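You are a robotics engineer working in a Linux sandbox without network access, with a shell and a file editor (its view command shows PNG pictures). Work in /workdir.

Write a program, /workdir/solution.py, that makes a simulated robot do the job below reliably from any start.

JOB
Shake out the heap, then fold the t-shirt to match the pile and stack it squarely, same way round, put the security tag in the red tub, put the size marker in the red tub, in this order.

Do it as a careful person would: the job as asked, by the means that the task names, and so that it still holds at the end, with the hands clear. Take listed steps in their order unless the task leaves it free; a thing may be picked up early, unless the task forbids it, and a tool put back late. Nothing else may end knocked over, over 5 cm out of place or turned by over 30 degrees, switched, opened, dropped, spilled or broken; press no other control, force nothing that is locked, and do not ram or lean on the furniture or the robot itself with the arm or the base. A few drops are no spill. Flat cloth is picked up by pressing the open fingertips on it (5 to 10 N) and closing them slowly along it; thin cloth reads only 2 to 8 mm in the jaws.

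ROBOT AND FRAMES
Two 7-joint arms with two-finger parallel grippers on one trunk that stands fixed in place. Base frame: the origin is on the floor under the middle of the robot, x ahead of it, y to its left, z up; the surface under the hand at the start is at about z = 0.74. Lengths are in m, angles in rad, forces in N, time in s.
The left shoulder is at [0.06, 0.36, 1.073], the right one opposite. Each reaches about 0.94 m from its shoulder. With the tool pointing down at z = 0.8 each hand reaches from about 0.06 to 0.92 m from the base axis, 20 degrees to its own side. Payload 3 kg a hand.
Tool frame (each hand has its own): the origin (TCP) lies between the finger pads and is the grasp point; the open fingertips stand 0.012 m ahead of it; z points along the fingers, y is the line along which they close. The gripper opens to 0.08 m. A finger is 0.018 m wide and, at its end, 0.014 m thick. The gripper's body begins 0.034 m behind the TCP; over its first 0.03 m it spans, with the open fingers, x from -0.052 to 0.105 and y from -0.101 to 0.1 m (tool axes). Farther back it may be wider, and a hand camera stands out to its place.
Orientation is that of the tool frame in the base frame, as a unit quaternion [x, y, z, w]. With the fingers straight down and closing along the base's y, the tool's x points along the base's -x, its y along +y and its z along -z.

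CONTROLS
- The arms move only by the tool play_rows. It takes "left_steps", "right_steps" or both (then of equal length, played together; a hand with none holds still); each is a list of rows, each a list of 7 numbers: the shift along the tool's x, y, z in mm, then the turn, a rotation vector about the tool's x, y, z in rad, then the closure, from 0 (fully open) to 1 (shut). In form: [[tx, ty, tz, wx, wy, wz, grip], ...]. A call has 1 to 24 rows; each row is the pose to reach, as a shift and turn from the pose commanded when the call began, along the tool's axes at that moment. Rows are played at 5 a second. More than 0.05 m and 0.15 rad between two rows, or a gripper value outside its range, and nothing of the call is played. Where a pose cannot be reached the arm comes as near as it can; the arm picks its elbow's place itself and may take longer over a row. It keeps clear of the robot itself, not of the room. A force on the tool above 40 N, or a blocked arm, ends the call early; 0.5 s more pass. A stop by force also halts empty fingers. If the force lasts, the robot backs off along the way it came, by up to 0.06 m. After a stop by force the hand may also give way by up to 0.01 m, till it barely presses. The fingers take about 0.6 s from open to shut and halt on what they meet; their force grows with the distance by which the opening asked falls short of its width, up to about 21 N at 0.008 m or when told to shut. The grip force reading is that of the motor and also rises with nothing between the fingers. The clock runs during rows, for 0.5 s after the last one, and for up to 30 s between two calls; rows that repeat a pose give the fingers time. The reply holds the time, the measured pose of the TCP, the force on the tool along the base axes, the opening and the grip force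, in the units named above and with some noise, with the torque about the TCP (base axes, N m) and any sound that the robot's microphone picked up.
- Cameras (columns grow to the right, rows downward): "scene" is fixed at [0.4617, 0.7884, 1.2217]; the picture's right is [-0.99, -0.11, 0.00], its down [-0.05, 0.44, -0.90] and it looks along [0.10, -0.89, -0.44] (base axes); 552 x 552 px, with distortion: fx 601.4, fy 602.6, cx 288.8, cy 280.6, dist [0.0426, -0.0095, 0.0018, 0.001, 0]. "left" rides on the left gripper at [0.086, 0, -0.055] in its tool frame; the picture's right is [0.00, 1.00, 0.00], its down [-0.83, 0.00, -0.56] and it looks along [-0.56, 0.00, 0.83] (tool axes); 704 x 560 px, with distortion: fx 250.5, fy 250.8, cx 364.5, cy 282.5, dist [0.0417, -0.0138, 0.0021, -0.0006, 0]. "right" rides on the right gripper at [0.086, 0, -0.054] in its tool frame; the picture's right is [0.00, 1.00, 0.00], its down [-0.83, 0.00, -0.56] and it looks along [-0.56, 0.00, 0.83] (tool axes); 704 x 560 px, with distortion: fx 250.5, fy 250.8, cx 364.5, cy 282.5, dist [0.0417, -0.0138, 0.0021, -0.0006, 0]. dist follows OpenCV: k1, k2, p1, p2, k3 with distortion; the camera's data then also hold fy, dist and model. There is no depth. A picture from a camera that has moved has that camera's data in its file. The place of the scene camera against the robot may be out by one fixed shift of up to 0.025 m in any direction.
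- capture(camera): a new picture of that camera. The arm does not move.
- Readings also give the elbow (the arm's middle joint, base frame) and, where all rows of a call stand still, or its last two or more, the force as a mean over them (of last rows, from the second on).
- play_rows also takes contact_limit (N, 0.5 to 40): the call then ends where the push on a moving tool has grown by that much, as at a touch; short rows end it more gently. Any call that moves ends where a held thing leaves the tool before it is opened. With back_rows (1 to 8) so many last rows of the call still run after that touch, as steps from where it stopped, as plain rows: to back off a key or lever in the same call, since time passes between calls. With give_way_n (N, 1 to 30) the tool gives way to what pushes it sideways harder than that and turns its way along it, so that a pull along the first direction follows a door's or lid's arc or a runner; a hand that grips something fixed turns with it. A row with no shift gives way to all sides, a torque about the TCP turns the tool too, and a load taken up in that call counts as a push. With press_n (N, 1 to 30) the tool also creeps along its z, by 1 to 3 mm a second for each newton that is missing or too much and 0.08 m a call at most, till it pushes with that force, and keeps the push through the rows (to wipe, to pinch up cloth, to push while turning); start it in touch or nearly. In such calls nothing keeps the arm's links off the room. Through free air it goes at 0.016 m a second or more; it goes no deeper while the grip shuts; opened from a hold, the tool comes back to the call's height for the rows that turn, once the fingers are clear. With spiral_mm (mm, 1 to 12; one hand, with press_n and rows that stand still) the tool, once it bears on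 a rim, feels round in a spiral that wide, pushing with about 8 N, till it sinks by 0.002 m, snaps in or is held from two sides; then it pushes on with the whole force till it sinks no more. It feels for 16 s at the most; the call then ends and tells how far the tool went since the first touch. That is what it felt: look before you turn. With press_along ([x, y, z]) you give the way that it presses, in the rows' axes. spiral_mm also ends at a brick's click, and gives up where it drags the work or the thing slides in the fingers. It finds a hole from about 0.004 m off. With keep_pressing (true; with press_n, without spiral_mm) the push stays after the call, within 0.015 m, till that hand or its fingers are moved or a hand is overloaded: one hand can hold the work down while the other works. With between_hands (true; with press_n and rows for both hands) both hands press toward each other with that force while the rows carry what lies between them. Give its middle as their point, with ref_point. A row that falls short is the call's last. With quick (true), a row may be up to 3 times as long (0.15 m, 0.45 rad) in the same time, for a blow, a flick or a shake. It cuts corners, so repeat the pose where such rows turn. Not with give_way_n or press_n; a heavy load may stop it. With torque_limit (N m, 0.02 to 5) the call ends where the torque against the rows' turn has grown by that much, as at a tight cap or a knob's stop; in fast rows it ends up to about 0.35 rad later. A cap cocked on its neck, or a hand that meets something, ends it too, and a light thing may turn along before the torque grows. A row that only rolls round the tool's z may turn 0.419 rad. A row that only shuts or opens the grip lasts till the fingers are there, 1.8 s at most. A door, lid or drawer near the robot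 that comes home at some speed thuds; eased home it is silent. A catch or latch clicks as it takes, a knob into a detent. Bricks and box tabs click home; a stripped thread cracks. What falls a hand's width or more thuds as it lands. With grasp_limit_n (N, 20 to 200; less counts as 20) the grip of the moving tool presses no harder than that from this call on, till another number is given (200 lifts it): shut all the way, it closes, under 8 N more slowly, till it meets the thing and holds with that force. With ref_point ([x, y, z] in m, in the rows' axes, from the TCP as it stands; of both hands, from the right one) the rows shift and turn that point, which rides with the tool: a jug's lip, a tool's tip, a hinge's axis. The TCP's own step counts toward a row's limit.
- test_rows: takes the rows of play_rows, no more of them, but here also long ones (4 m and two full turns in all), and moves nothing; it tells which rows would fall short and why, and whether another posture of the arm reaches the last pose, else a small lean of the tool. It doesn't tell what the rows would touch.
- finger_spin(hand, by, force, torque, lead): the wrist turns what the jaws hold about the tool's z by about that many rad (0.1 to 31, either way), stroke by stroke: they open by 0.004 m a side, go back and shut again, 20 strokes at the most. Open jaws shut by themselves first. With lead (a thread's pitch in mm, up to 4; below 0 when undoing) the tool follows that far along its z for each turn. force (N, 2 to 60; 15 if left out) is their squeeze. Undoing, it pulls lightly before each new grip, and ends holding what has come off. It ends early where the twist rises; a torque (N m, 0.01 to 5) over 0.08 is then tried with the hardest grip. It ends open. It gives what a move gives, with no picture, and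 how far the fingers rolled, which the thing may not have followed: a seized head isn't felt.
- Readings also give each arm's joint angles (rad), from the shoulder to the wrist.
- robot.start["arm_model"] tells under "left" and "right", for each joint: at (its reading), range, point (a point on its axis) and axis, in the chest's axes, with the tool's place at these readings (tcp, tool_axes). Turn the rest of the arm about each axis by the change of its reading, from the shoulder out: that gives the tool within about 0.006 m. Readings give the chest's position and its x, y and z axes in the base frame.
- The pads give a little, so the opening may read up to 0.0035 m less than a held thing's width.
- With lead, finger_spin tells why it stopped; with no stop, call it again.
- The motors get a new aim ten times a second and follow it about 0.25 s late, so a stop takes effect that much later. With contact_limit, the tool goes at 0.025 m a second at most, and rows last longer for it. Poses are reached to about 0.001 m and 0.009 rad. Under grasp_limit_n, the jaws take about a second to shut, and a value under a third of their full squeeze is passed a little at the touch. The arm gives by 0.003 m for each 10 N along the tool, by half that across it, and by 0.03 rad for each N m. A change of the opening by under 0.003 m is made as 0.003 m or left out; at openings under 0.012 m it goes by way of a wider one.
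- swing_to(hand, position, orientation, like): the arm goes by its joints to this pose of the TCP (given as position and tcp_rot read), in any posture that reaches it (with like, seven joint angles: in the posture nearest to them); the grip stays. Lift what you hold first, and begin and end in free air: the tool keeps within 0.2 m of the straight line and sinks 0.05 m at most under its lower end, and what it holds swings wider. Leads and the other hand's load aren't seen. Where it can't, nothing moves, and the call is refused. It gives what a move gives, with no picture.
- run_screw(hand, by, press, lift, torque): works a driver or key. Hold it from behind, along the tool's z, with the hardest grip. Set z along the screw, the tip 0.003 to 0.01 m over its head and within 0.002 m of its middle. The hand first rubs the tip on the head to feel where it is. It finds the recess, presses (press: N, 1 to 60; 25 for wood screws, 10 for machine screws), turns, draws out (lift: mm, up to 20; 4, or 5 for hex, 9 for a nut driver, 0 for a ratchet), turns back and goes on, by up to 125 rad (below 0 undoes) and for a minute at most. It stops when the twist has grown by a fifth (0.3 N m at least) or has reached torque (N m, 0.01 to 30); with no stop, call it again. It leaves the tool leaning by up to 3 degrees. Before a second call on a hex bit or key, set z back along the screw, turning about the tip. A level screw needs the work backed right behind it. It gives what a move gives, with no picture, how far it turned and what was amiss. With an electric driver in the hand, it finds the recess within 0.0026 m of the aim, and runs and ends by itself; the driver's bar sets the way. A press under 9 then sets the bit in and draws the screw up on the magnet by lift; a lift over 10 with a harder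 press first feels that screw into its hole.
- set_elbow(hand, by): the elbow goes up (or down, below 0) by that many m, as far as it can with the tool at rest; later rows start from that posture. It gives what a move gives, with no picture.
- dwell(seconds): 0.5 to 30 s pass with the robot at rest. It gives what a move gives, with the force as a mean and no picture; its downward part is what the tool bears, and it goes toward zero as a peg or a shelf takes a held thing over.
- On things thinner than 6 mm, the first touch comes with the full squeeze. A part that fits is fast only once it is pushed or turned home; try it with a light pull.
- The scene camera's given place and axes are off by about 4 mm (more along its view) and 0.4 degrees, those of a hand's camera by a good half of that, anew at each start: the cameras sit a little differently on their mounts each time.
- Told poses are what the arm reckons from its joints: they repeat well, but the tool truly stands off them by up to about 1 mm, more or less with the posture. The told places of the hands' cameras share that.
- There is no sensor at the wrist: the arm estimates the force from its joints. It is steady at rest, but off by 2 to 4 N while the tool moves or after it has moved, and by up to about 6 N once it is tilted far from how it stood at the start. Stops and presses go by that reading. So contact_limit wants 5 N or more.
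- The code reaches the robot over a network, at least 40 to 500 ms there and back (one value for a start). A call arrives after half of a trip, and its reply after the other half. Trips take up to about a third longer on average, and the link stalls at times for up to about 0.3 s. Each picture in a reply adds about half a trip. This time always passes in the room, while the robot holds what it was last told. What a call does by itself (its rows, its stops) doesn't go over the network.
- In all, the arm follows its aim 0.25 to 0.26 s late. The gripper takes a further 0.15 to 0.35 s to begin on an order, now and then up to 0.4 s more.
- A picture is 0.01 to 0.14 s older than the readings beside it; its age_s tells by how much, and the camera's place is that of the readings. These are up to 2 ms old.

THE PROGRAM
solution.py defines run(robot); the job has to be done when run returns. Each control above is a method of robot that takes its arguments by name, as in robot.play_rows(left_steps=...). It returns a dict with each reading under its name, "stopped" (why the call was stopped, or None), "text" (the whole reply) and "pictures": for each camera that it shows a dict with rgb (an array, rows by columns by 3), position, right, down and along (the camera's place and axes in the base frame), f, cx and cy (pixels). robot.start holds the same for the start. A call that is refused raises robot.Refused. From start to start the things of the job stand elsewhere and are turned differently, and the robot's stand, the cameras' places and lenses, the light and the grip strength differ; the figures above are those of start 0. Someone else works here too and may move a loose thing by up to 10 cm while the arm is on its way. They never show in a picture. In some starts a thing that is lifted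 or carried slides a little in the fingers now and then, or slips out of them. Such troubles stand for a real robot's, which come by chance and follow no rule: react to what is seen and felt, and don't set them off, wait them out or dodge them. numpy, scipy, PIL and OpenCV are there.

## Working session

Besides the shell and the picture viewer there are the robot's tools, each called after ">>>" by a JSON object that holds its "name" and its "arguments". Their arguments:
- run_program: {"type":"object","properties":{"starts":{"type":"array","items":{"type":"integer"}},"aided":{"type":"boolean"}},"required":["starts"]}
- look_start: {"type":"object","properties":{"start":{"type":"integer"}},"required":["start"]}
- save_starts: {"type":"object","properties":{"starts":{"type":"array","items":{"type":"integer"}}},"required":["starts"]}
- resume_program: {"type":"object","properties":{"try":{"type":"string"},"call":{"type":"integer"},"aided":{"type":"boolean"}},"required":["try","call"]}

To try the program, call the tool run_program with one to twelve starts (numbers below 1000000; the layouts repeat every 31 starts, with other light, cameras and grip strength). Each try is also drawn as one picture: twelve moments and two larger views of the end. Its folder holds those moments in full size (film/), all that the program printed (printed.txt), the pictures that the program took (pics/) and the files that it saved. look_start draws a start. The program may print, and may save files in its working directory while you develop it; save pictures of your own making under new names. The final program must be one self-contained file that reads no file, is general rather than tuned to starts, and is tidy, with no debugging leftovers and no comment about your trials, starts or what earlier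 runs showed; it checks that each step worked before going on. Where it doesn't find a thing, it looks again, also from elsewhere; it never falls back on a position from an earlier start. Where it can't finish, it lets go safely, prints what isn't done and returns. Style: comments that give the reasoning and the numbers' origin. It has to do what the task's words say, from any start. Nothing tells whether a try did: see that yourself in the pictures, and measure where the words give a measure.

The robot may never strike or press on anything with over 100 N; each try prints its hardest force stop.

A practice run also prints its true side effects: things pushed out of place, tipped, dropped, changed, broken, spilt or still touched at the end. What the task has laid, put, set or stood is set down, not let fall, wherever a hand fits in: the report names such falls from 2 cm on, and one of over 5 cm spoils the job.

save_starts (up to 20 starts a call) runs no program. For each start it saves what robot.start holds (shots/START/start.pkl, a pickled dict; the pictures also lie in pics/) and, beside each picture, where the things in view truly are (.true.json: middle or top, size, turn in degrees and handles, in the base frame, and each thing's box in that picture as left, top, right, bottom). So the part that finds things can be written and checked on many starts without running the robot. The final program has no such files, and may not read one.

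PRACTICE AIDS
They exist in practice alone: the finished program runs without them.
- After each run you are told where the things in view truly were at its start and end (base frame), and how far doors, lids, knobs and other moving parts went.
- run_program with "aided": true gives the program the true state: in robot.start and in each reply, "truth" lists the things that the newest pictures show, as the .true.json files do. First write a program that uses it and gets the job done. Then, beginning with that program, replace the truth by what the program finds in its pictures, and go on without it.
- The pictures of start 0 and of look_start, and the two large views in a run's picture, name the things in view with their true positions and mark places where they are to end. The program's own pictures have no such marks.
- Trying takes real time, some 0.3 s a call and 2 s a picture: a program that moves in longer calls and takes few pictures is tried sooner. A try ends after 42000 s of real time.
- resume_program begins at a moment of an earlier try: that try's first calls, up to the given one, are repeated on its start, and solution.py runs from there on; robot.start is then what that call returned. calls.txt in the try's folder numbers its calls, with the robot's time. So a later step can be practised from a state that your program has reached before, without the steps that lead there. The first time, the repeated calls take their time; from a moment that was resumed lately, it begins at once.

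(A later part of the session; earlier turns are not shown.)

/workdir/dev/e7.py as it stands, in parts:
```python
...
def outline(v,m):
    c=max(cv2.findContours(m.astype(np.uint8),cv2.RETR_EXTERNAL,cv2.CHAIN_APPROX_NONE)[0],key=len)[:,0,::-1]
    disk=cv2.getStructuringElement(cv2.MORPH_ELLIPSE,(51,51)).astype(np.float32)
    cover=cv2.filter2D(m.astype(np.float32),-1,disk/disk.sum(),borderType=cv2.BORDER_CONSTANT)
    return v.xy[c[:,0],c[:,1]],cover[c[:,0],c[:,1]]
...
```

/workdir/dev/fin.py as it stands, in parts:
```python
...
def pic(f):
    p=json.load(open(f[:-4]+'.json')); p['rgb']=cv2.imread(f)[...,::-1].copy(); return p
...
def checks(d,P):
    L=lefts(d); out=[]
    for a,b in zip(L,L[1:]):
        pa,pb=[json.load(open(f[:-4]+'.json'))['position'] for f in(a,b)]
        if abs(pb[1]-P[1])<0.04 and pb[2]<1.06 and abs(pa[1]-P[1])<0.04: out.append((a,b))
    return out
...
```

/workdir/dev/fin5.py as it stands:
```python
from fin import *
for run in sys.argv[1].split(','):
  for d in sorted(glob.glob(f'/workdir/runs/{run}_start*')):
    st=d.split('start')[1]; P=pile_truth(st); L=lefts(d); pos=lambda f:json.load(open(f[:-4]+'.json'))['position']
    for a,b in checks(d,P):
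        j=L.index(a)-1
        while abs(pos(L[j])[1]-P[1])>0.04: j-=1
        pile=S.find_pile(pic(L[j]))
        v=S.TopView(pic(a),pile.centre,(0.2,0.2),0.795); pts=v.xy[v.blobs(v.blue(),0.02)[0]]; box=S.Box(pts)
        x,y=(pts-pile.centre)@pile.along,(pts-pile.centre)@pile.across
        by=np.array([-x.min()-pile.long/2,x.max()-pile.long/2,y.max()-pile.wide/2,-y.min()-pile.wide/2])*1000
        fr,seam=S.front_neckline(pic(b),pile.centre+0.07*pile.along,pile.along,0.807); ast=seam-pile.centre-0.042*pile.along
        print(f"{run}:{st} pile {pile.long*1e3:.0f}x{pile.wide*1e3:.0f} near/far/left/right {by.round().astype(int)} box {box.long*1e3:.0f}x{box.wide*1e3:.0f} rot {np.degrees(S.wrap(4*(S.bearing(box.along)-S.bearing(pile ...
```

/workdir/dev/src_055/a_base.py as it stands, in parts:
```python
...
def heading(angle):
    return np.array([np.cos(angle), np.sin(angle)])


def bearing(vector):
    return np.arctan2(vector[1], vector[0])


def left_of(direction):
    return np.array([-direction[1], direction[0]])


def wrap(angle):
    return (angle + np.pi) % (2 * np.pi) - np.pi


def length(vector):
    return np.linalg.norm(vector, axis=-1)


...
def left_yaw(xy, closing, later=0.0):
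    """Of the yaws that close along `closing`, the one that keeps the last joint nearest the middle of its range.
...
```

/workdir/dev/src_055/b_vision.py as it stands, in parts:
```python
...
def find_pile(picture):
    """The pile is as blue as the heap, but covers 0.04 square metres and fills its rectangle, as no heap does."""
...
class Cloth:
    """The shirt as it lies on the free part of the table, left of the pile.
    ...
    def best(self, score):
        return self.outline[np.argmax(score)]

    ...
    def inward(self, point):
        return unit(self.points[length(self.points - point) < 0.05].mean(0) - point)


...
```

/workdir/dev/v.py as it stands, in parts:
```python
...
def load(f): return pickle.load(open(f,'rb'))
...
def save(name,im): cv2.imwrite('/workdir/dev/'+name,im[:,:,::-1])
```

```bash
cd /workdir/dev && sed -i 's/for a,b in zip(L,L\[1:\]):/for a,b in zip(L[8:],L[9:]):/' fin.py && python3 fin5.py 055 && python3 fin.py 055 && cp o.png o1.png && python3 fin.py 055 rej && cp o.png o2.png
```

```text
055:373 pile 214x179 near/far/left/right [ 3 16  2 -3] box 232x178 rot -1 fill 0.92 seam 8,21 0.085
055:375 pile 213x174 near/far/left/right [-4 22 21 14] box 231x209 rot -1 fill 0.90 seam 16,-20 0.101
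055:375 pile 213x175 near/far/left/right [ 0 11  3 16] box 223x189 rot -3 fill 0.92 seam 6,-26 0.101
055:375 pile 213x175 near/far/left/right [-4 27 22  5] box 234x199 rot -2 fill 0.87 seam 36,-4 0.025
055:375 pile 212x175 near/far/left/right [-4 28 25 18] box 232x210 rot 6 fill 0.87 seam 18,-4 0.106
055:379 pile 212x176 near/far/left/right [11 -2  2 10] box 221x188 rot 0 fill 0.93 seam -1,6 0.088
055:381 pile 212x176 near/far/left/right [22 -3 -2 17] box 231x188 rot 1 fill 0.93 seam -15,-2 0.086
055:381 pile 212x175 near/far/left/right [ 0 10 21 14] box 223x210 rot -1 fill 0.93 seam 7,-13 0.092
055:381 pile 212x175 near/far/left/right [ 8 14 18 14] box 230x205 rot 3 fill 0.86 seam -2,-10 0.096
055:382 pile 212x176 near/far/left/right [ 6 -2 10 22] box 215x208 rot 1 fill 0.93 seam -2,7 0.091
055:382 pile 213x176 near/far/left/right [ 9  6 -1  8] box 229x182 rot 1 fill 0.92 seam -2,14 0.083
055:385 pile 212x176 near/far/left/right [-3 34 16 21] box 242x203 rot -4 fill 0.90 seam 36,-10 0.073
055:385 pile 213x176 near/far/left/right [ 4  5  4 25] box 217x201 rot -4 fill 0.93 seam 0,-20 0.082
055:385 pile 213x176 near/far/left/right [ 8  4  0 12] box 225x187 rot -2 fill 0.91 seam -1,-5 0.092
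055:387 pile 214x176 near/far/left/right [13  2  5  0] box 227x182 rot 1 fill 0.92 seam -5,8 0.073
055:388 pile 211x173 near/far/left/right [13 22 20 14] box 242x206 rot 2 fill 0.84 seam 12,-5 0.100
055:388 pile 211x174 near/far/left/right [13 -3 17 14] box 220x204 rot 2 fill 0.90 seam -8,-20 0.042
055:388 pile 211x174 near/far/left/right [12  2 15 13] box 228x198 rot -1 fill 0.92 seam -4,-3 0.096
055:392 pile 213x178 near/far/left/right [-3 23 12  6] box 232x197 rot -0 fill 0.90 seam 21,-15 0.069
055:392 pile 214x179 near/far/left/right [16 -5 26 14] box 224x212 rot -3 fill 0.91 seam -17,-6 0.076
055:392 pile 212x178 near/far/left/right [18  5 13 10] box 226x202 rot -4 fill 0.90 seam 2,0 0.078
055:393 pile 212x176 near/far/left/right [ 0 16  4  6] box 228x186 rot 0 fill 0.93 seam 10,3 0.087
055:396 pile 216x176 near/far/left/right [ 4  6  0 10] box 227x184 rot 2 fill 0.94 seam 7,6 0.070
055:398 pile 214x178 near/far/left/right [-1 35 32 23] box 247x217 rot -7 fill 0.85 seam 12,-29 0.074
055:398 pile 214x178 near/far/left/right [ 3 14  9 13] box 230x200 rot -1 fill 0.91 seam 4,-19 0.081
```

View /workdir/dev/o1.png

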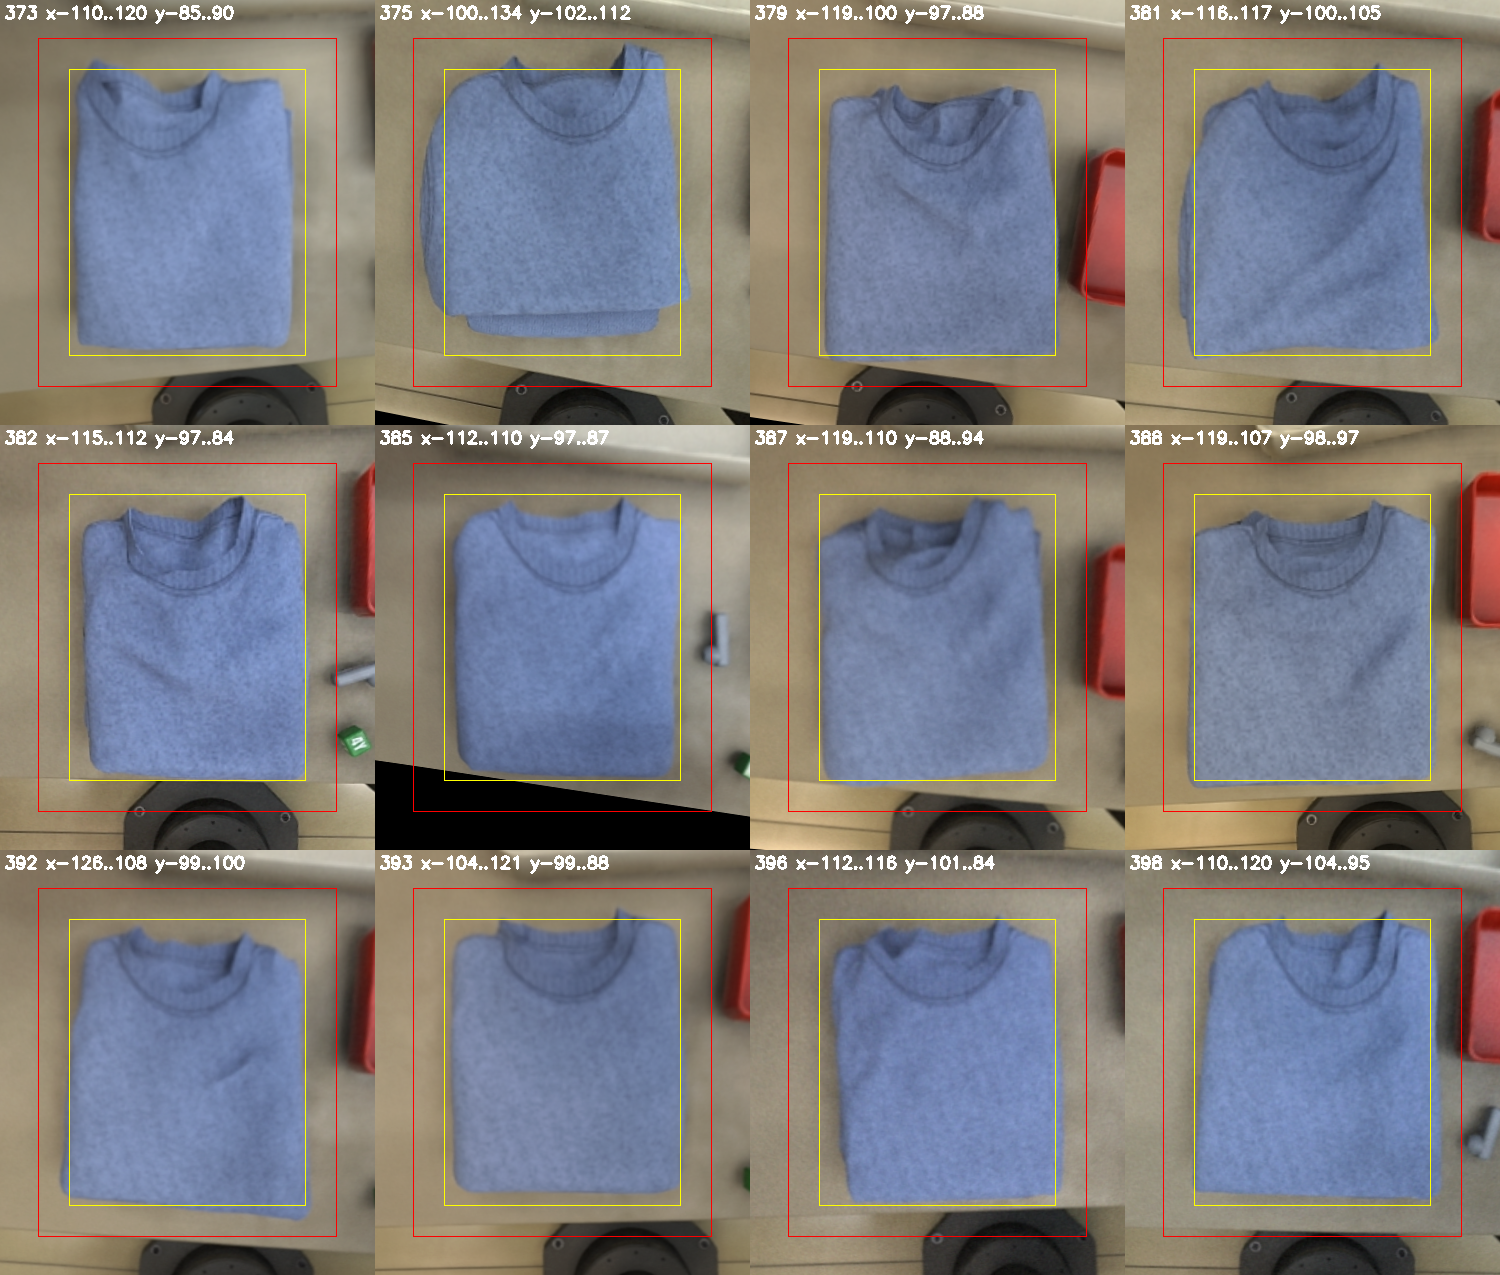

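View /workdir/dev/o2.png

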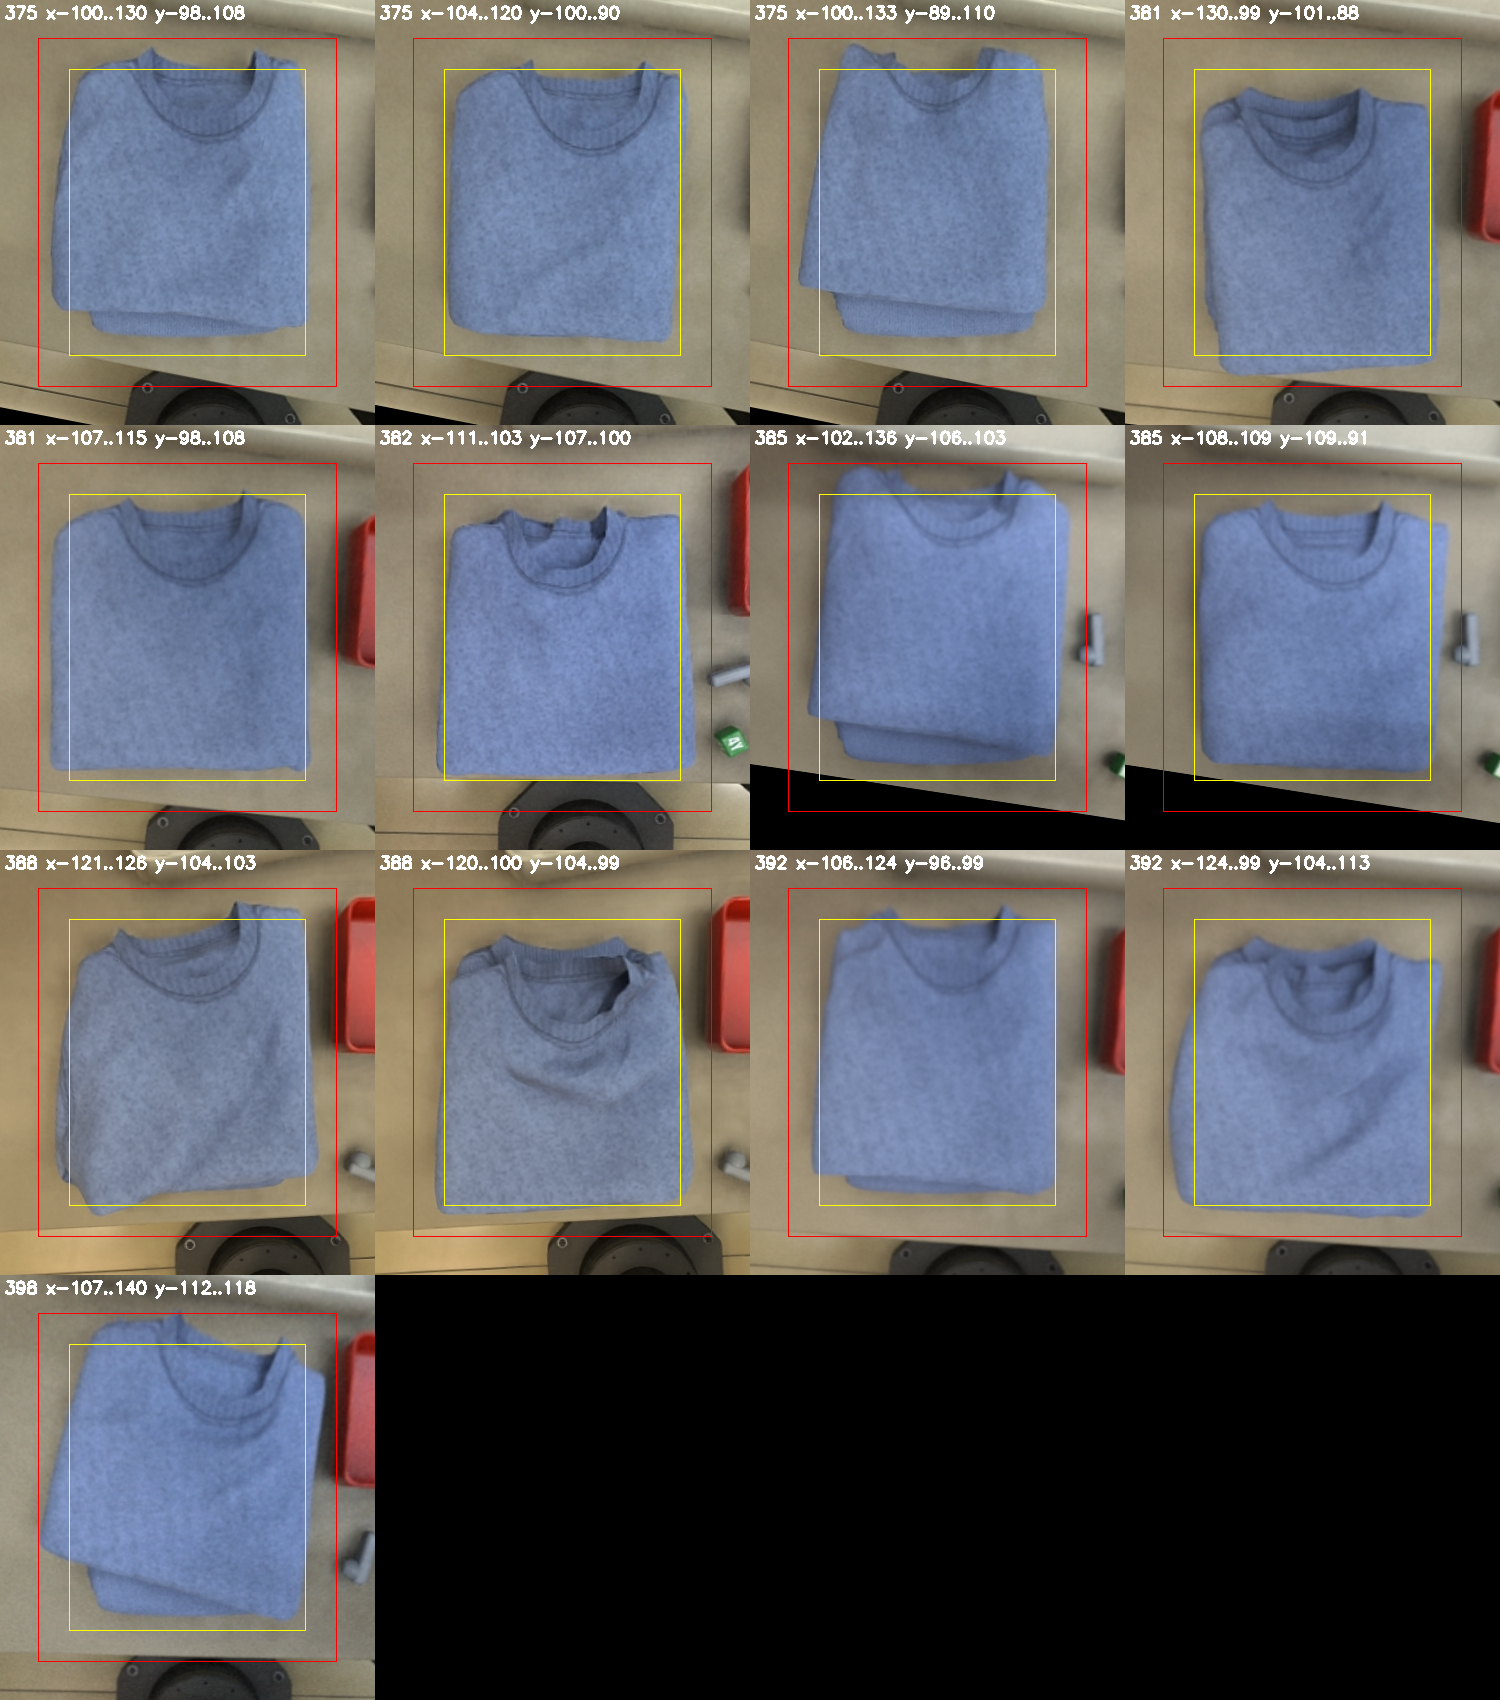

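```bash
cd /workdir/runs/055_start385 && ls; cat printed.txt; grep -n -i "stop\|force" calls.txt | head; ls pics | wc -l; python3 - <<'P'
import json,glob
print(open('calls.txt').read().split('\n')[500:503])
f=sorted(glob.glob('pics/*.json')); print(f[:3]); print(json.load(open(f[5])))
P
cat /workdir/dev/fin2.py /workdir/dev/fin3.py
```

```text
calls.txt
film
film.png
pics
printed.txt
solution.py
Beginning again because the shirt does not lie squarely on the pile.
Beginning again because the shirt does not lie squarely on the pile.
Beginning again because stopped in row 6 (right hand): the force on the tool passed its limit at 47 N (the readings are from after the stop) (hand on the other arm); the commanded pose is now the measured one.
224
['501 1280.8 s play_rows', '502 1281.2 s capture', '503 1284.0 s play_rows']
['pics/000_left.json', 'pics/000_right.json', 'pics/000_scene.json']
{'position': [0.6087, -0.0513, 1.0309], 'right': [0.0116, 0.9937, -0.1115], 'down': [0.8728, 0.0444, 0.4861], 'along': [0.488, -0.1029, -0.8668], 'f': 250.5, 'cx': 364.5, 'cy': 282.5, 'fy': 250.8, 'dist': [0.0417, -0.0138, 0.0021, -0.0006, 0], 'model': 'radial', 'age_s': 0.023}
from fin import *
# each stacking: the looks from half fold to the check
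def tab(f,txt):
    v=S.TopView(pic(f),np.array([0.56,0.47]),(0.24,0.24),0.748,0.0016); im=np.ascontiguousarray(v.rgb.astype(np.uint8)[:300,:300][::-1,::-1]); cv2.putText(im,txt,(4,16),0,0.5,(255,255,255),1); return im
rows=[]
for s in sys.argv[2:]:
    st,k=s.split(':'); d=f'/workdir/runs/{sys.argv[1]}_start{st}'; P=pile_truth(st); a,b=checks(d,P)[int(k)]; L=lefts(d); i=L.index(a)
    pos=lambda f:json.load(open(f[:-4]+'.json'))['position']
    j=i-1
    while abs(pos(L[j])[1]-P[1])>0.04: j-=1
    fs=[L[j-3],L[j-2],L[j+1],L[i-1]]
    rows.append(np.hstack([tab(f,st+' '+f[-12:-9]) for f in fs]+[cv2.resize(top(a,P),(265,300),interpolation=cv2.INTER_AREA)]))
save('o.png',np.vstack(rows))
from fin import *
R=[]
for run in sys.argv[1].split(','):
  for d in sorted(glob.glob(f'/workdir/runs/{run}_start*')):
    st=d.split('start')[1]; P=pile_truth(st); L=lefts(d); pos=lambda f:json.load(open(f[:-4]+'.json'))['position']
    for a,b in checks(d,P):
        i=L.index(a); j=i-1
        while abs(pos(L[j])[1]-P[1])>0.04: j-=1
        pile=S.find_pile(pic(L[j])); W=[]
        fs=[f for f in L[j+1:i] if pos(f)[2]>1]
        for f in(fs[0],fs[-1]):
            p=pic(f); e=S.find_edge(p,0.47 if int(st)%31==23 else 0.42,0.015); c=S.Cloth(p,pile,e,0.752); fit=S.Fit(c,S.packet_template,np.pi+np.arange(-.7,.5,.02),.11)
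            up,side=fit.local(c.points); sh=abs(abs(side)-.066)<.015; cr,tp=np.percentile(up[sh],(1,99))
            W.append((tp-cr,np.ptp(side),np.ptp(side[abs(up-0.035)<0.015]),np.ptp(side[abs(up-0.11)<0.015]),np.ptp(side[abs(up-0.17)<0.01])))
        v=S.TopView(pic(a),pile.centre,(0.19,0.17),0.795,0.001,S.bearing(pile.along)); q=(v.xy[v.blobs(v.blue(),0.01)[0]]-pile.centre)@v.axes.T*1000
        near=[q[abs(q[:,1]-y)<10,0].min() for y in(55,-55)]; mid=q[abs(q[:,0]+40)<50]
        neck=pile.centre+0.07*pile.along; fr,seam=S.front_neckline(pic(b),neck,pile.along,0.807); ast=(seam-pile.centre-0.042*pile.along)@v.axes.T*1000
        W=(np.array(W)*1000).round().astype(int)
        R.append((W[0,1],f"{run}:{st} n{len(fs)} size {W[0,0]} droop {W[0,0]-W[1,0]:3d} w {W[0,1:]} -> {W[1,1:]} | near {near[0]:.0f},{near[1]:.0f} y {mid[:,1].min():.0f}..{mid[:,1].max():.0f} w {np.ptp(mid[:,1]):.0f} seam {ast.round()} {fr:.3f}"))
for r in sorted(R): print(r[1])
```

```bash
cd /workdir/runs/055_start385 && python3 - <<'P'
import json,glob
C=[l.split() for l in open('calls.txt') if l.strip()]
f=[x for x in sorted(glob.glob('pics/*.json')) if not x.startswith('pics/000')]
k=0; out=[]
for c in C:
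    if c[3]=='capture':
        p=json.load(open(f[k])); s=f"[{c[0]} {float(c[1]):.0f}s {f[k][5:10]} {p['position'][0]:.2f},{p['position'][1]:.2f},{p['position'][2]:.2f}]\n"; k+=1
    else: s={'play_rows':'p','swing_to':'S'}.get(c[3],c[3])
    if float(c[1])>950 and float(c[1])<1450: out.append(s)
print(''.join(out))
P
```

```text
ppp[374 954s 429_l 0.59,0.55,1.19]
pppppppppp[385 983s 441_l 0.59,0.55,1.19]
pppppppppp[396 1008s 452_l 0.59,0.55,1.19]
ppSp[401 1017s 457_l 0.59,0.55,1.19]
pppppppp[410 1046s 467_r 0.50,0.36,1.00]
ppppSp[417 1066s 474_l 0.59,0.50,1.19]
ppp[421 1076s 478_l 0.59,0.50,1.19]
pppppp[428 1094s 486_l 0.59,0.50,1.19]
pppppp[435 1109s 493_l 0.59,0.50,1.19]
p[437 1112s 495_l 0.57,-0.06,1.13]
p[439 1115s 497_l 0.50,0.46,1.10]
ppp[443 1124s 501_l 0.50,0.46,1.10]
pSSppppppppppSpSp[461 1183s 520_l 0.57,-0.06,1.13]
p[463 1185s 522_l 0.61,-0.05,1.03]
p[465 1188s 524_l 0.59,0.45,1.19]
p[467 1190s 526_l 0.51,0.65,1.23]
ppSSp[473 1199s 532_l 0.59,0.45,1.19]
p[475 1201s 534_l 0.51,0.65,1.22]
ppppppp[483 1228s 543_l 0.57,-0.06,1.13]
p[485 1232s 545_l 0.59,0.55,1.20]
pppp[490 1247s 550_l 0.59,0.55,1.19]
pppp[495 1259s 555_l 0.59,0.55,1.19]
pppppp[502 1281s 563_l 0.59,0.55,1.19]
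ppppSpppppp[514 1316s 575_l 0.59,0.55,1.19]
pppppppppp[525 1344s 586_l 0.59,0.55,1.19]
ppSSp[531 1357s 593_l 0.59,0.55,1.19]
ppppSpppppp[543 1391s 605_l 0.59,0.55,1.19]
pppSppppppSSSp[558 1422s 621_l 0.59,0.55,1.19]
pppppp[565 1439s 628_l 0.59,0.55,1.19]
pppp
```

```bash
cd /workdir/dev && python3 fin3.py 052,055
```

```text
052:324 n2 size 212 droop  24 w [169 165 169 164] -> [167 161 167 162] | near -134,-129 y -96..84 w 180 seam [-11.  10.] 0.150
055:373 n2 size 224 droop  24 w [170 162 170 165] -> [171 163 170 166] | near -109,-107 y -85..92 w 177 seam [ 8. 21.] 0.085
055:388 n2 size 218 droop  22 w [171 168 167 168] -> [172 166 171 168] | near -117,-101 y -102..107 w 209 seam [12. -5.] 0.100
052:327 n2 size 224 droop  20 w [172 170 171 170] -> [174 169 173 170] | near -115,-117 y -85..91 w 176 seam [ -1. -14.] 0.104
055:387 n2 size 216 droop  21 w [172 166 172 166] -> [175 168 174 166] | near -120,-112 y -88..93 w 181 seam [-5.  8.] 0.073
055:379 n2 size 222 droop  18 w [175 169 174 175] -> [177 170 176 172] | near -117,-114 y -98..90 w 188 seam [-1.  6.] 0.088
055:381 n3 size 220 droop  20 w [175 170 170 172] -> [173 172 171 170] | near -111,-110 y -102..105 w 207 seam [ -2. -10.] 0.096
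055:392 n2 size 217 droop  17 w [175 172 174 174] -> [176 170 176 172] | near -110,-121 y -97..103 w 200 seam [2. 0.] 0.078
052:318 n2 size 219 droop  18 w [176 170 174 171] -> [176 171 175 170] | near -131,-126 y -95..86 w 181 seam [ -2. -25.] 0.124
052:337 n2 size 224 droop  24 w [176 170 173 170] -> [174 170 173 168] | near -113,-116 y -86..94 w 180 seam [3. 9.] 0.089
052:339 n2 size 220 droop  22 w [176 172 175 174] -> [178 173 178 174] | near -112,-116 y -90..97 w 187 seam [-3.  3.] 0.059
055:375 n2 size 220 droop  16 w [176 170 173 167] -> [177 171 176 168] | near -101,-101 y -91..110 w 201 seam [36. -4.] 0.025
052:328 n2 size 196 droop  12 w [177 173 176 170] -> [179 176 178 166] | near -100,-99 y -84..97 w 181 seam [61. -1.] 0.058
055:381 n2 size 214 droop  18 w [178 170 175 174] -> [179 168 178 172] | near -128,-123 y -105..84 w 189 seam [-15.  -2.] 0.086
055:385 n2 size 216 droop  16 w [178 176 175 173] -> [179 177 177 172] | near -108,-114 y -92..88 w 180 seam [-1. -5.] 0.092
052:312 n2 size 220 droop  18 w [180 177 178 173] -> [180 175 180 172] | near -106,-109 y -93..105 w 198 seam [  4. -12.] 0.048
052:322 n2 size 211 droop  16 w [180 178 177 171] -> [182 176 180 168] | near -103,-108 y -91..118 w 209 seam [-3. -4.] 0.091
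055:396 n2 size 216 droop  23 w [180 173 178 177] -> [179 168 178 176] | near -112,-113 y -98..85 w 183 seam [7. 6.] 0.070
052:328 n2 size 216 droop  21 w [181 177 179 176] -> [183 175 182 178] | near -108,-113 y -99..98 w 197 seam [-2. -5.] 0.071
055:393 n2 size 219 droop  23 w [181 174 179 176] -> [182 175 182 177] | near -103,-106 y -95..93 w 188 seam [10.  3.] 0.087
052:310 n2 size 219 droop  21 w [182 178 181 178] -> [183 177 183 178] | near -103,-121 y -89..114 w 203 seam [-1. -6.] 0.086
052:333 n2 size 217 droop  17 w [182 179 182 178] -> [185 179 184 180] | near -112,-110 y -103..100 w 203 seam [0. 8.] 0.097
055:392 n2 size 222 droop  18 w [182 179 182 179] -> [185 179 185 180] | near -101,-102 y -95..102 w 197 seam [ 21. -15.] 0.069
052:332 n2 size 225 droop  21 w [183 182 183 178] -> [185 180 185 180] | near -118,-110 y -105..91 w 196 seam [7. 7.] 0.076
055:375 n2 size 210 droop  17 w [183 170 181 180] -> [183 173 183 172] | near -100,-100 y -105..112 w 217 seam [18. -4.] 0.106
055:375 n2 size 218 droop  18 w [183 178 183 176] -> [184 177 183 176] | near -100,-101 y -101..108 w 209 seam [ 16. -20.] 0.101
055:382 n2 size 218 droop  22 w [183 168 176 181] -> [182 166 178 182] | near -110,-116 y -95..86 w 181 seam [-2. 14.] 0.083
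055:398 n2 size 221 droop  19 w [183 177 182 180] -> [183 174 183 178] | near -105,-109 y -102..99 w 201 seam [  4. -19.] 0.081
052:318 n2 size 209 droop  13 w [185 175 183 181] -> [185 176 185 180] | near -115,-103 y -114..121 w 235 seam [-3. -2.] 0.078
052:329 n2 size 196 droop   7 w [185 181 180 173] -> [186 183 183 168] | near -108,-118 y -86..105 w 191 seam [-17.  11.] 0.097
055:375 n2 size 217 droop  17 w [186 181 179 176] -> [182 179 182 178] | near -100,-107 y -97..90 w 187 seam [  6. -26.] 0.101
055:392 n2 size 217 droop  21 w [186 178 182 186] -> [185 178 184 184] | near -118,-122 y -96..116 w 212 seam [-17.  -6.] 0.076
055:388 n2 size 216 droop  23 w [187 180 185 180] -> [186 181 186 178] | near -116,-117 y -97..102 w 199 seam [-4. -3.] 0.096
055:385 n2 size 209 droop  16 w [188 181 188 187] -> [189 181 189 184] | near -102,-110 y -107..92 w 199 seam [  0. -20.] 0.082
055:388 n2 size 200 droop  10 w [190 183 186 182] -> [191 184 191 180] | near -118,-114 y -102..104 w 206 seam [ -8. -20.] 0.042
055:382 n2 size 213 droop  20 w [191 187 190 187] -> [193 187 193 184] | near -112,-109 y -110..99 w 209 seam [-2.  7.] 0.091
055:385 n2 size 216 droop  20 w [194 184 191 190] -> [190 182 189 188] | near -100,-101 y -103..104 w 207 seam [ 36. -10.] 0.073
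055:398 n2 size 211 droop   9 w [197 195 196 194] -> [197 194 197 192] | near -102,-104 y -101..122 w 223 seam [ 12. -29.] 0.074
055:381 n2 size 220 droop  23 w [200 199 199 192] -> [200 195 197 192] | near -102,-106 y -101..109 w 210 seam [  7. -13.] 0.092
052:322 n2 size 218 droop  21 w [212 190 196 210] -> [210 190 199 196] | near -104,-114 y -103..118 w 221 seam [ 3. -3.] 0.098
```

```bash
cd /workdir/dev && cat > col.py <<'P'
from fin import *
d='/workdir/runs/055_start385/pics/'
pile=S.find_pile(pic(d+'543_left.png')); ims=[]
for n in ('575','586','593','605','621'):
    p=pic(d+n+'_left.png'); c=S.Cloth(p,pile,0.418); held=np.array([0.54,0.28])
    pt=c.best(S.length(c.outline-held)-0.1*c.cover-(c.outline[:,1]<0.45)); inw=c.inward(pt)
    later=S.wrap(S.bearing(S.left_of(-S.heading(2.678)))-S.bearing(pt-held))
    print(n,pt,S.length(pt-held),inw,'yaw',S.left_yaw(pt,inw,later),later)
    ims.append(p['rgb'])
ims.append(ims[0]*0)
save('o.png',np.vstack([np.hstack(ims[:3]),np.hstack(ims[3:])]))
P
python3 col.py
```

```text
575 [0.574 0.57 ] 0.29198630104852574 [-0.00858715 -0.99996313] yaw -0.008587260015775922 -0.3468840690655952
586 [0.766 0.546] 0.34904440978190787 [-0.72846193 -0.68508628] yaw -0.8160741930911728 0.24068311770675432
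593 [0.766 0.546] 0.34904440978190787 [-0.7343353  -0.67878691] yaw -0.824686917226316 0.24068311770675432
605 [0.478 0.044] 0.24400819658363926 [0.5291974  0.84849874] yaw -3.6992470332125387 2.9349065268434344
621 [0.482 0.49 ] 0.21786234185833991 [ 0.15317523 -0.98819904] yaw 0.1537806249113327 -0.7330653035219554
```

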